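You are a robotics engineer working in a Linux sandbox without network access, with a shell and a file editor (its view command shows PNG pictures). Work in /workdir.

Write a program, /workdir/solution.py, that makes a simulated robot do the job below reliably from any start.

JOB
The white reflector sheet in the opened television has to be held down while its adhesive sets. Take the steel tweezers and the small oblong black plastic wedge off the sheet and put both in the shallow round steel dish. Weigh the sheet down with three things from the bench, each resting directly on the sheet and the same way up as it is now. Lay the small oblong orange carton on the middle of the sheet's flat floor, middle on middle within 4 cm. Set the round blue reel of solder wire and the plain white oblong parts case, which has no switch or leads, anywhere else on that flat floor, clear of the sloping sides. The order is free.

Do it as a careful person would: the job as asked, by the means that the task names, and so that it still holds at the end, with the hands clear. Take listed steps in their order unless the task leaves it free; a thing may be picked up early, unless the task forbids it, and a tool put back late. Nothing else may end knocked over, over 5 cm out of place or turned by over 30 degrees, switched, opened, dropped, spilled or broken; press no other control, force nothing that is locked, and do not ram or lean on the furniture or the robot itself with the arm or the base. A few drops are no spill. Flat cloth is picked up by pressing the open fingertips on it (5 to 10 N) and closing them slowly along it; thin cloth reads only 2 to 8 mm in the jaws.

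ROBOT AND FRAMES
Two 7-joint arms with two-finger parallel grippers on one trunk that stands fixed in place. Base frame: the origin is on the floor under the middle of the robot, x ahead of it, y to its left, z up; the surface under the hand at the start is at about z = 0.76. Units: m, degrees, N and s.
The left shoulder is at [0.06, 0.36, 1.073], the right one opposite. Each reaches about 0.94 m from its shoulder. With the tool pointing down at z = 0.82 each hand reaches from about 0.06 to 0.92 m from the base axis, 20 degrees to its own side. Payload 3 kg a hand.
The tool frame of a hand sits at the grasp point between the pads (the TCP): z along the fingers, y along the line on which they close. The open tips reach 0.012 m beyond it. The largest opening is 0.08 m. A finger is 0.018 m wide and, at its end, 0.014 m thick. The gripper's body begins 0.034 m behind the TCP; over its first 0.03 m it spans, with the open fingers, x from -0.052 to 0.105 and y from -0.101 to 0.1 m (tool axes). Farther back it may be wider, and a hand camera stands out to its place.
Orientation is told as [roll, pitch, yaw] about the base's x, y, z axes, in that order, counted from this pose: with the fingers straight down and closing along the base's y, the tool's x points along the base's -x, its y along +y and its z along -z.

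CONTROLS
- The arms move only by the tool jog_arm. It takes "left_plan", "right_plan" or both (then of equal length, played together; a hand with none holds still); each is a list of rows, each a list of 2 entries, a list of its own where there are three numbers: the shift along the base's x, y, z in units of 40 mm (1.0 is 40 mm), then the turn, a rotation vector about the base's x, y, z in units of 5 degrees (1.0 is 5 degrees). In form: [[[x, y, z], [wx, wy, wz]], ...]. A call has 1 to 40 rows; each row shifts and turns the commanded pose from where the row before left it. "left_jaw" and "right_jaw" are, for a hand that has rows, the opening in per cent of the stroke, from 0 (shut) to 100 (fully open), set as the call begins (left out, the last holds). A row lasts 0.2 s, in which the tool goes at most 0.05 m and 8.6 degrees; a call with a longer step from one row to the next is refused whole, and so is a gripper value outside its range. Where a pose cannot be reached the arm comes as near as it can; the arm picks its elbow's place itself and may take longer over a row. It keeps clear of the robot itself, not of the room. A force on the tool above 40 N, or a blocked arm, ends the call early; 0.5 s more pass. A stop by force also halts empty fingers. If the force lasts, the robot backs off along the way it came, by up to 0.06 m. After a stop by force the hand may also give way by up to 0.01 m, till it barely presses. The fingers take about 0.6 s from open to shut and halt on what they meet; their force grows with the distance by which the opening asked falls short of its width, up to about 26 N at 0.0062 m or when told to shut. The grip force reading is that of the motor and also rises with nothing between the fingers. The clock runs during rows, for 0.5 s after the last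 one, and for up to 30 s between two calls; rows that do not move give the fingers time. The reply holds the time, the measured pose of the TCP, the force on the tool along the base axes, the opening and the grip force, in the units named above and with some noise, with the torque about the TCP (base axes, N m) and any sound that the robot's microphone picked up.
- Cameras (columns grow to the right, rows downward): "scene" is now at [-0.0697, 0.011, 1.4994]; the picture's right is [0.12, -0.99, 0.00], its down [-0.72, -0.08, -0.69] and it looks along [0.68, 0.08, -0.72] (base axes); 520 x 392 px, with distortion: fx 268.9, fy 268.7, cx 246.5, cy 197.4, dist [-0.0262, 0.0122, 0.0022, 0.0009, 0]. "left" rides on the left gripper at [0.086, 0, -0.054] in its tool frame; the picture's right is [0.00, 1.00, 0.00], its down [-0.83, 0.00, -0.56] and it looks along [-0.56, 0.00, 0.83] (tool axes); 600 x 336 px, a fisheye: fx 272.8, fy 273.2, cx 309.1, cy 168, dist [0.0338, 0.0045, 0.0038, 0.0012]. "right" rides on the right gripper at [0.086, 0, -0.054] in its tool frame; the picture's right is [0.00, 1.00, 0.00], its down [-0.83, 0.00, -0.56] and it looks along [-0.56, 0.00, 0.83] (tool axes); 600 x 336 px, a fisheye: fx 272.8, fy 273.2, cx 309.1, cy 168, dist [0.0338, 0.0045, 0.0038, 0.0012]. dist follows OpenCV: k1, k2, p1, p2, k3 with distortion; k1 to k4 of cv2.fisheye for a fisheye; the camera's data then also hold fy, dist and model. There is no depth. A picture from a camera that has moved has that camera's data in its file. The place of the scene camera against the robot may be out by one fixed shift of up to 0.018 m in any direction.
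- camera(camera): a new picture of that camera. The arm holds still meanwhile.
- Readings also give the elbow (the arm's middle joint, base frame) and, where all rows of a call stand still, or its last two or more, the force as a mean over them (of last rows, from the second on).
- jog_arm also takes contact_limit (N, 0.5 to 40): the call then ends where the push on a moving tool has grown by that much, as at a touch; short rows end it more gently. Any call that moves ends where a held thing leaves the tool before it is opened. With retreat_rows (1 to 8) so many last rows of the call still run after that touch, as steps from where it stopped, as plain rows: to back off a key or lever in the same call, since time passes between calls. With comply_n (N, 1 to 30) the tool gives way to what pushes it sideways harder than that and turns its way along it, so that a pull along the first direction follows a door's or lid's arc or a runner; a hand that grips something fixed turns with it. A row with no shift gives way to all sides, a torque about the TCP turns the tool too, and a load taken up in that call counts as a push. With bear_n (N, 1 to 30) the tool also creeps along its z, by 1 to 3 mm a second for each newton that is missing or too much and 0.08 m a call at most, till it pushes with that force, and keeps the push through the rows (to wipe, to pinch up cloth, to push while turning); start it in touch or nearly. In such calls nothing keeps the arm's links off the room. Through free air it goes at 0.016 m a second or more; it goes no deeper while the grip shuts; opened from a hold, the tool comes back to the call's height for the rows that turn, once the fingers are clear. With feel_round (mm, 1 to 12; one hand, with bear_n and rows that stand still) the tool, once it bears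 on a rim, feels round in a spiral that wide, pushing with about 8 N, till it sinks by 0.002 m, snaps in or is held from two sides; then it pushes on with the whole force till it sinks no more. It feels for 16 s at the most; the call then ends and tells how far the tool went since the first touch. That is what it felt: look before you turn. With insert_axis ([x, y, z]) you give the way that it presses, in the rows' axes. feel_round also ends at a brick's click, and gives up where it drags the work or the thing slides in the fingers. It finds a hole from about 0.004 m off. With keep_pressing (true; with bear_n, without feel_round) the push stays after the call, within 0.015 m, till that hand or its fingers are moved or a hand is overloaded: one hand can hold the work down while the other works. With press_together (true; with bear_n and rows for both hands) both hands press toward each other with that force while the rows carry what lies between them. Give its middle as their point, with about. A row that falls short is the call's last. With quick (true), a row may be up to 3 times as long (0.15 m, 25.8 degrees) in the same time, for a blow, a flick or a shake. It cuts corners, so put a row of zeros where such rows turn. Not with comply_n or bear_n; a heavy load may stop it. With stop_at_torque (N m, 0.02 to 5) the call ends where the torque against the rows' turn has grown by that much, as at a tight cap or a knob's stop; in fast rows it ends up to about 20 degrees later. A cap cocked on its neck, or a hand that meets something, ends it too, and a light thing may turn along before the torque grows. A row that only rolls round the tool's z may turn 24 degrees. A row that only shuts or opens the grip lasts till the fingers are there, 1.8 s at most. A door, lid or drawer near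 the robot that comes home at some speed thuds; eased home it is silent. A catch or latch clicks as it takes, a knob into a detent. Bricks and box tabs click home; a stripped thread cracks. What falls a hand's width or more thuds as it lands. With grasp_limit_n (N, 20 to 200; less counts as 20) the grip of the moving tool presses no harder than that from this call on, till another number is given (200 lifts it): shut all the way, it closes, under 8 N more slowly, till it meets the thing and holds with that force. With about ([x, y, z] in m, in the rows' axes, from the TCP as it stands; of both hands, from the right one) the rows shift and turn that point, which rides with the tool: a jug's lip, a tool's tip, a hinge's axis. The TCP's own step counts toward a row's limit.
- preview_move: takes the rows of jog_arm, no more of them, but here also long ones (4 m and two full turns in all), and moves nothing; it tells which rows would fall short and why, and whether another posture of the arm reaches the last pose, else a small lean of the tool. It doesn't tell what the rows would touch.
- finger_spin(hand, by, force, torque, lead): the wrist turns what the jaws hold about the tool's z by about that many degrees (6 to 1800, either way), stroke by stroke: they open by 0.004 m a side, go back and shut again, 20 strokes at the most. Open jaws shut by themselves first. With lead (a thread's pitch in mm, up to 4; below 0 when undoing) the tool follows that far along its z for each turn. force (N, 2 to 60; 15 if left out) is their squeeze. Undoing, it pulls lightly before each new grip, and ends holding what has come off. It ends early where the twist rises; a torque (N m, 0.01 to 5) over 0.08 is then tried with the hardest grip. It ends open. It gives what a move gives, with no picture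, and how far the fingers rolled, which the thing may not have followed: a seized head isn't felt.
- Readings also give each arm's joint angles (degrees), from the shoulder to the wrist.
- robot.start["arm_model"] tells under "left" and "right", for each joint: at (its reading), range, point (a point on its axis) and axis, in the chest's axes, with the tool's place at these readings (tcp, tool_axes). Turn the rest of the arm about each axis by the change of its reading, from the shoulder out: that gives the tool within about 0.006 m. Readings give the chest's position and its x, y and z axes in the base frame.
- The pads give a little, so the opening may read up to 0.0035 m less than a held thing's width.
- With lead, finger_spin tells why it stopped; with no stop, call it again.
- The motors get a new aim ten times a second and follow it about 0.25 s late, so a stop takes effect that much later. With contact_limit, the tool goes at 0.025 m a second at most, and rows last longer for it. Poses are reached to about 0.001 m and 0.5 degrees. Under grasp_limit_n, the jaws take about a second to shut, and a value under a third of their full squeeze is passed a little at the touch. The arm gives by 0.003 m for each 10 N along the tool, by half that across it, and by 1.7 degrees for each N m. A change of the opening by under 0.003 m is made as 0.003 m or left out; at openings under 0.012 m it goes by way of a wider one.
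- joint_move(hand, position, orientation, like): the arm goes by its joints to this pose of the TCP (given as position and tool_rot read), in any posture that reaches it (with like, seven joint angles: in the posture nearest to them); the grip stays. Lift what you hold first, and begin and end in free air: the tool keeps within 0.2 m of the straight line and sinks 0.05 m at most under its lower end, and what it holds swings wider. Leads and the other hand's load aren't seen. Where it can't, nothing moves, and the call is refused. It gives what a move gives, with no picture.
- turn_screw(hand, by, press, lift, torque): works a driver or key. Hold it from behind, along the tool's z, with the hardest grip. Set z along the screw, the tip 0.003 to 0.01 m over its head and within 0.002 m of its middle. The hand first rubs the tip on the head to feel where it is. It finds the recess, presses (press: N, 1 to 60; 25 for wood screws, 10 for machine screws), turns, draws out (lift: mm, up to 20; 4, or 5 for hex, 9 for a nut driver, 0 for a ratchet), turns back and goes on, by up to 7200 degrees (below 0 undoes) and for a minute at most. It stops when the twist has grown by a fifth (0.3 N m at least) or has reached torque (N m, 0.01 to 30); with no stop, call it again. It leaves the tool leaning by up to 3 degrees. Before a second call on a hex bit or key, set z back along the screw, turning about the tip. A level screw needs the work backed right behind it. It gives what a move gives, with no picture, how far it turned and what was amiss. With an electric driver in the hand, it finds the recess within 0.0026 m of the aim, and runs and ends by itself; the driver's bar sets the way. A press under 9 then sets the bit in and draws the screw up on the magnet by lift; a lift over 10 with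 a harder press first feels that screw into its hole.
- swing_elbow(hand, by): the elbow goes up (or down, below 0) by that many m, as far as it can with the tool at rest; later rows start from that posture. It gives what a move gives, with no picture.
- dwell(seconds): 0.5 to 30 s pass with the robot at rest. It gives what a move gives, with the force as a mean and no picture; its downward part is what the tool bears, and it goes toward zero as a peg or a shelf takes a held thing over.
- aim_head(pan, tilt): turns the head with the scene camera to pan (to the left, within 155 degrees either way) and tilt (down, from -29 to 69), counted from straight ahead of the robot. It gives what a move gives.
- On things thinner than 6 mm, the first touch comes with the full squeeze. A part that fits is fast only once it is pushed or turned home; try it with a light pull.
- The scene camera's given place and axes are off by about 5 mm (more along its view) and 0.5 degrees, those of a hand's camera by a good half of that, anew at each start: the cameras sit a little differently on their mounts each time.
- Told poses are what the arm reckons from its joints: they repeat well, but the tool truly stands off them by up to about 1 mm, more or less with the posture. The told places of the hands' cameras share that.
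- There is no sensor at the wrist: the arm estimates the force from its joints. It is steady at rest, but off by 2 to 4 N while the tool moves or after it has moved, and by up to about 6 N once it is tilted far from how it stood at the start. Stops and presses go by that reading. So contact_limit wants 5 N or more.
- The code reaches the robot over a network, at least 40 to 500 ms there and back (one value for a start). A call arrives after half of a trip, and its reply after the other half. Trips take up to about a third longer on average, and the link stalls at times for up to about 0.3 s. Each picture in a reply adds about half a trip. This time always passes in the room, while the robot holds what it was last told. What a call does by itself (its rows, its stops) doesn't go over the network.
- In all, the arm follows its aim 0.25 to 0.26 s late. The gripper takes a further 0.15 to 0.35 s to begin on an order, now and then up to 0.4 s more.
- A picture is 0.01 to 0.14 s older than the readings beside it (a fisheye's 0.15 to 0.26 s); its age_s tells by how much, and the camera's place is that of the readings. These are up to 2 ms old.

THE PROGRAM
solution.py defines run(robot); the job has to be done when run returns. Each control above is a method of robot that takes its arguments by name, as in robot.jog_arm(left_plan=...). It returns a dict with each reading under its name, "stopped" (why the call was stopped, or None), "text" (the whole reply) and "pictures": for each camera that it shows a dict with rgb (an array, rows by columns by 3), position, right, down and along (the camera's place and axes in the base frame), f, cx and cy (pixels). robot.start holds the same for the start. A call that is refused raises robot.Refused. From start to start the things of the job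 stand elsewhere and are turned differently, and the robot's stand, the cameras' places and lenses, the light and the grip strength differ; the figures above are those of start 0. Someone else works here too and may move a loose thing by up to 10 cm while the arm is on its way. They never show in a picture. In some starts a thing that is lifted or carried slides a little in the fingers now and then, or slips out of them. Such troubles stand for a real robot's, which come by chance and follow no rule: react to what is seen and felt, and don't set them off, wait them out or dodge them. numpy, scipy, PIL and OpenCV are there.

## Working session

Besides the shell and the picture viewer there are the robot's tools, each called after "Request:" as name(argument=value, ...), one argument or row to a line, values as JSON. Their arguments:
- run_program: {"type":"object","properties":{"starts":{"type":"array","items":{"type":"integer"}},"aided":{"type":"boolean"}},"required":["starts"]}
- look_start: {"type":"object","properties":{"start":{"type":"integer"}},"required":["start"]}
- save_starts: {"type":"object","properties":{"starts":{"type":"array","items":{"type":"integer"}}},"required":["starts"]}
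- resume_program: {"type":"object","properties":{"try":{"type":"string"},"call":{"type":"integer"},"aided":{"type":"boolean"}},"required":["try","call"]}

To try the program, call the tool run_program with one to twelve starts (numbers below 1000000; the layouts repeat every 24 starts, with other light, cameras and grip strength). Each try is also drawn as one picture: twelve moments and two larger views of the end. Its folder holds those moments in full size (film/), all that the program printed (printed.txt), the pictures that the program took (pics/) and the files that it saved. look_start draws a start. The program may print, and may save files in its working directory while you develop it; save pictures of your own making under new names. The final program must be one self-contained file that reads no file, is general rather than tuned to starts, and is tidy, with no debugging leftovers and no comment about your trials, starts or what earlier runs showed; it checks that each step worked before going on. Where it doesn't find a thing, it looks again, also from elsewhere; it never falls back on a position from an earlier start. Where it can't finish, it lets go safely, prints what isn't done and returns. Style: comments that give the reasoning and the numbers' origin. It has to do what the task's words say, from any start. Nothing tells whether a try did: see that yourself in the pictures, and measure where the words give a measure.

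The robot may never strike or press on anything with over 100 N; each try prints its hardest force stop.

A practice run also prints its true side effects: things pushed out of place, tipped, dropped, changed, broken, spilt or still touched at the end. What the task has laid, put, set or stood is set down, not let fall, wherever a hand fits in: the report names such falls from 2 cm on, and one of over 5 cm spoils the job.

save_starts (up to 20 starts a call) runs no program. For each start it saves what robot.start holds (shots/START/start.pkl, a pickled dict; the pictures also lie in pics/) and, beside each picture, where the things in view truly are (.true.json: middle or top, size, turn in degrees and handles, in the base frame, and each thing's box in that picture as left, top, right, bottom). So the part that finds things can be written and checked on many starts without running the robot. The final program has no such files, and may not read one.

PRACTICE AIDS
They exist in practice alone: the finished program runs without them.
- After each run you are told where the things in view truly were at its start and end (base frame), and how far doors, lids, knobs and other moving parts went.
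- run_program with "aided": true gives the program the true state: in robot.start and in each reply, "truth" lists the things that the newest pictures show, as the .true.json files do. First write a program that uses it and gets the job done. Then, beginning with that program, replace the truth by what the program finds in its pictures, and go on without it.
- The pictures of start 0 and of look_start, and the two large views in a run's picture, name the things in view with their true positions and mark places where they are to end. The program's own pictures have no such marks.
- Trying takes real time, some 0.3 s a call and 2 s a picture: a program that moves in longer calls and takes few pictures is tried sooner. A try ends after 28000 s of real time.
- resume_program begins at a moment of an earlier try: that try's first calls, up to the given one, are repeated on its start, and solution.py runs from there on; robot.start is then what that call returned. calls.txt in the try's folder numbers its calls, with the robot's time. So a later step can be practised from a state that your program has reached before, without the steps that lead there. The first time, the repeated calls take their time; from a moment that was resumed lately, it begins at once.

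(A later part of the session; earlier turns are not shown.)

View /tmp/m.png

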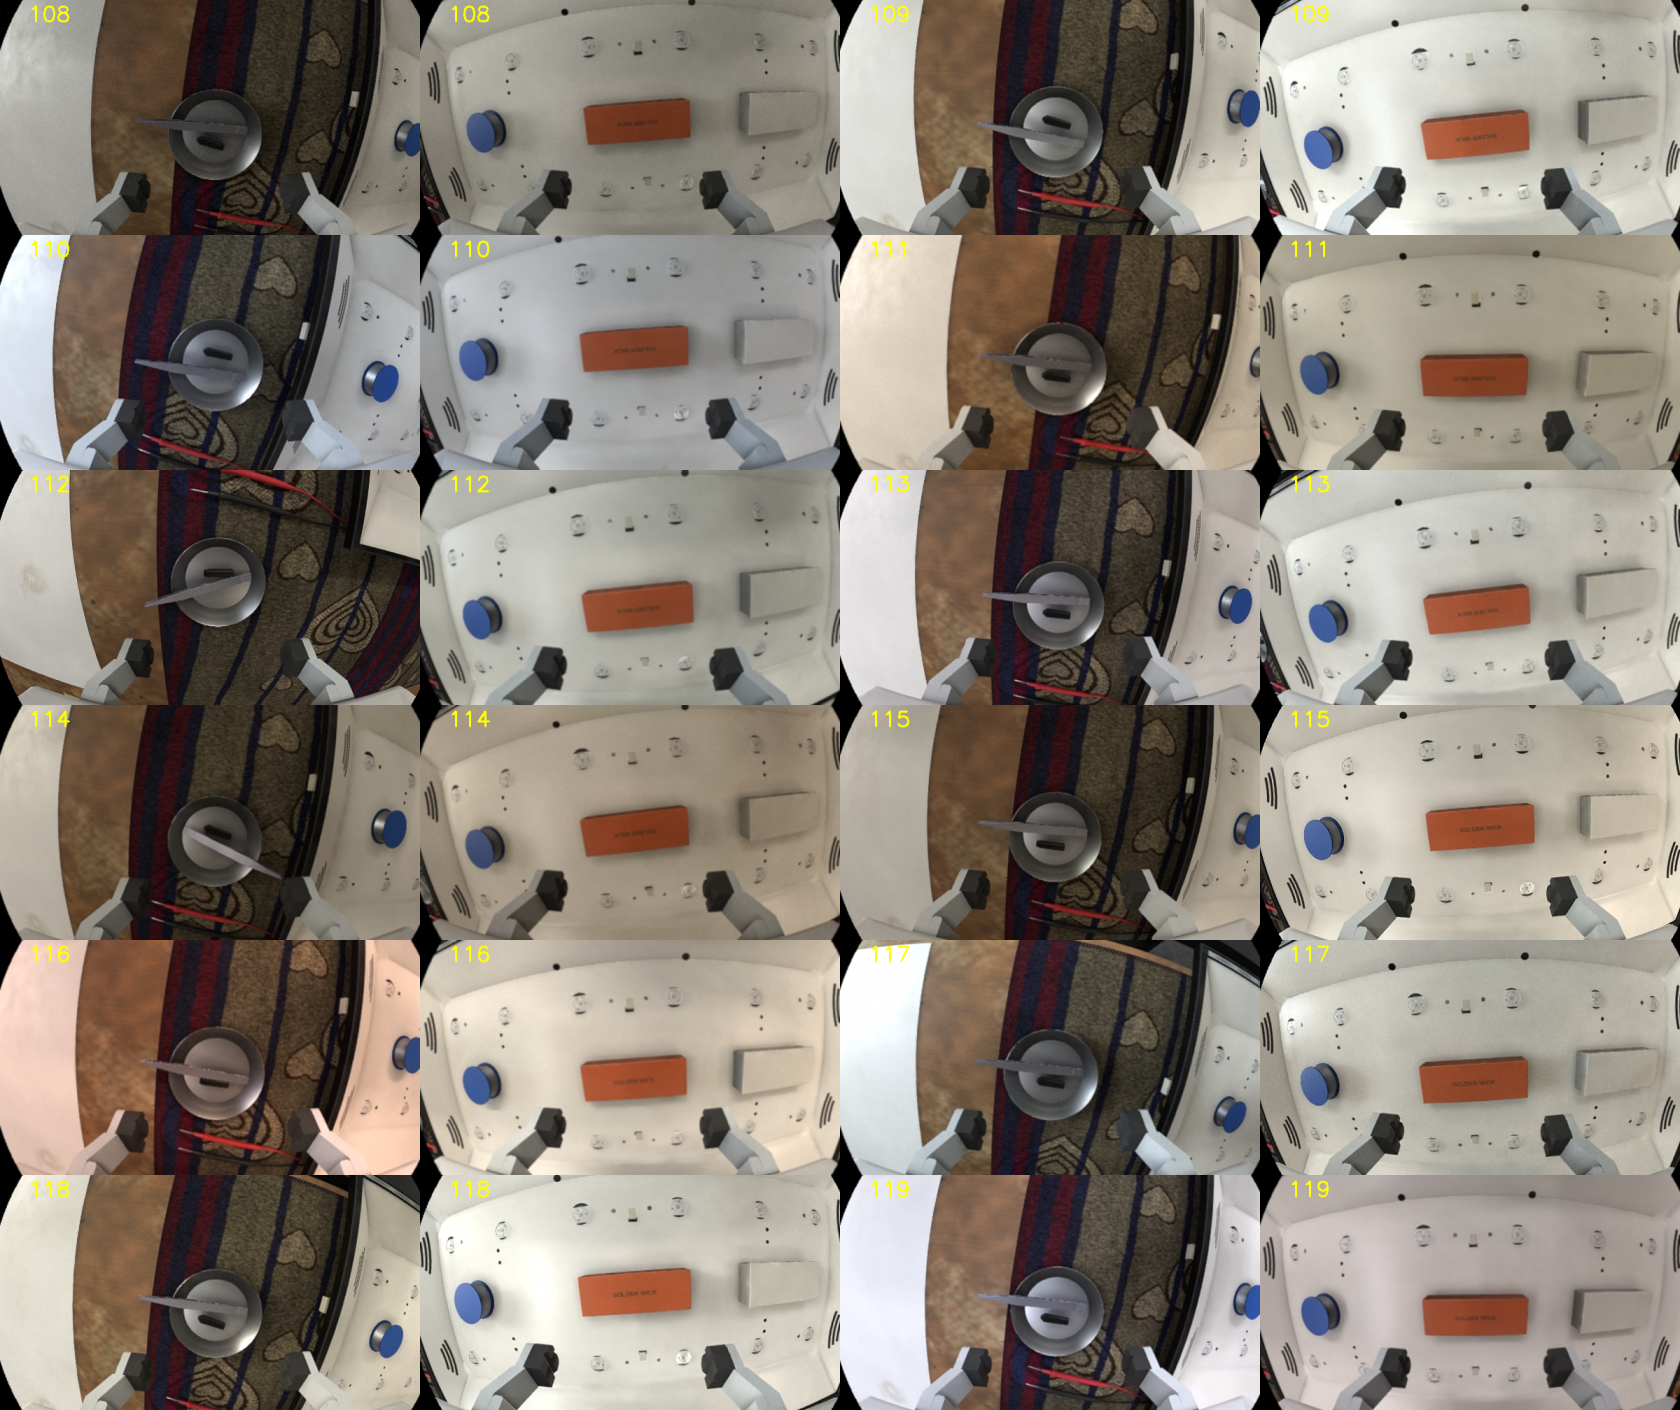

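View /workdir/runs/031_start117/film.png

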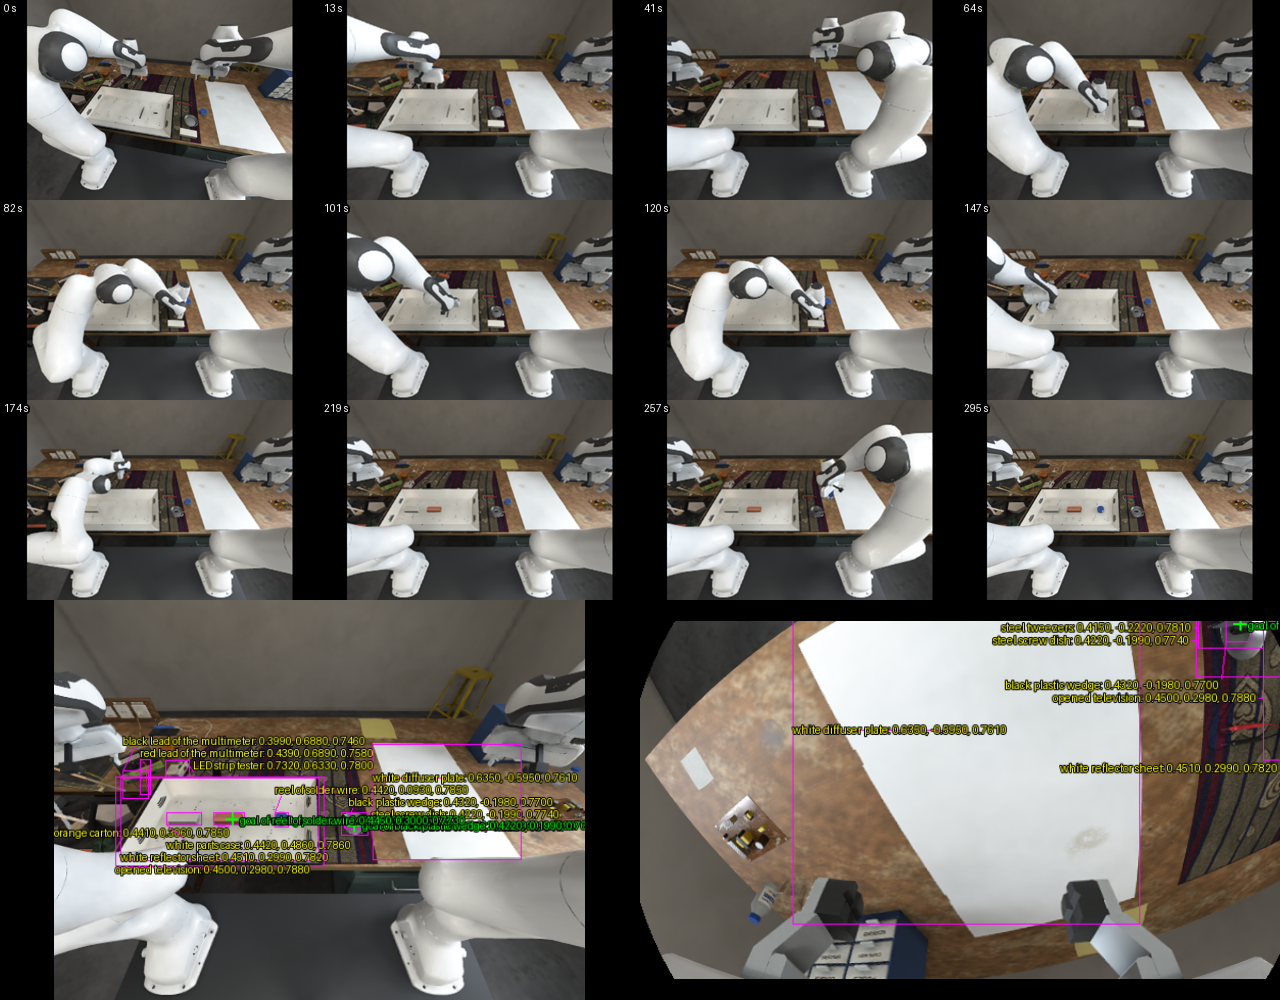

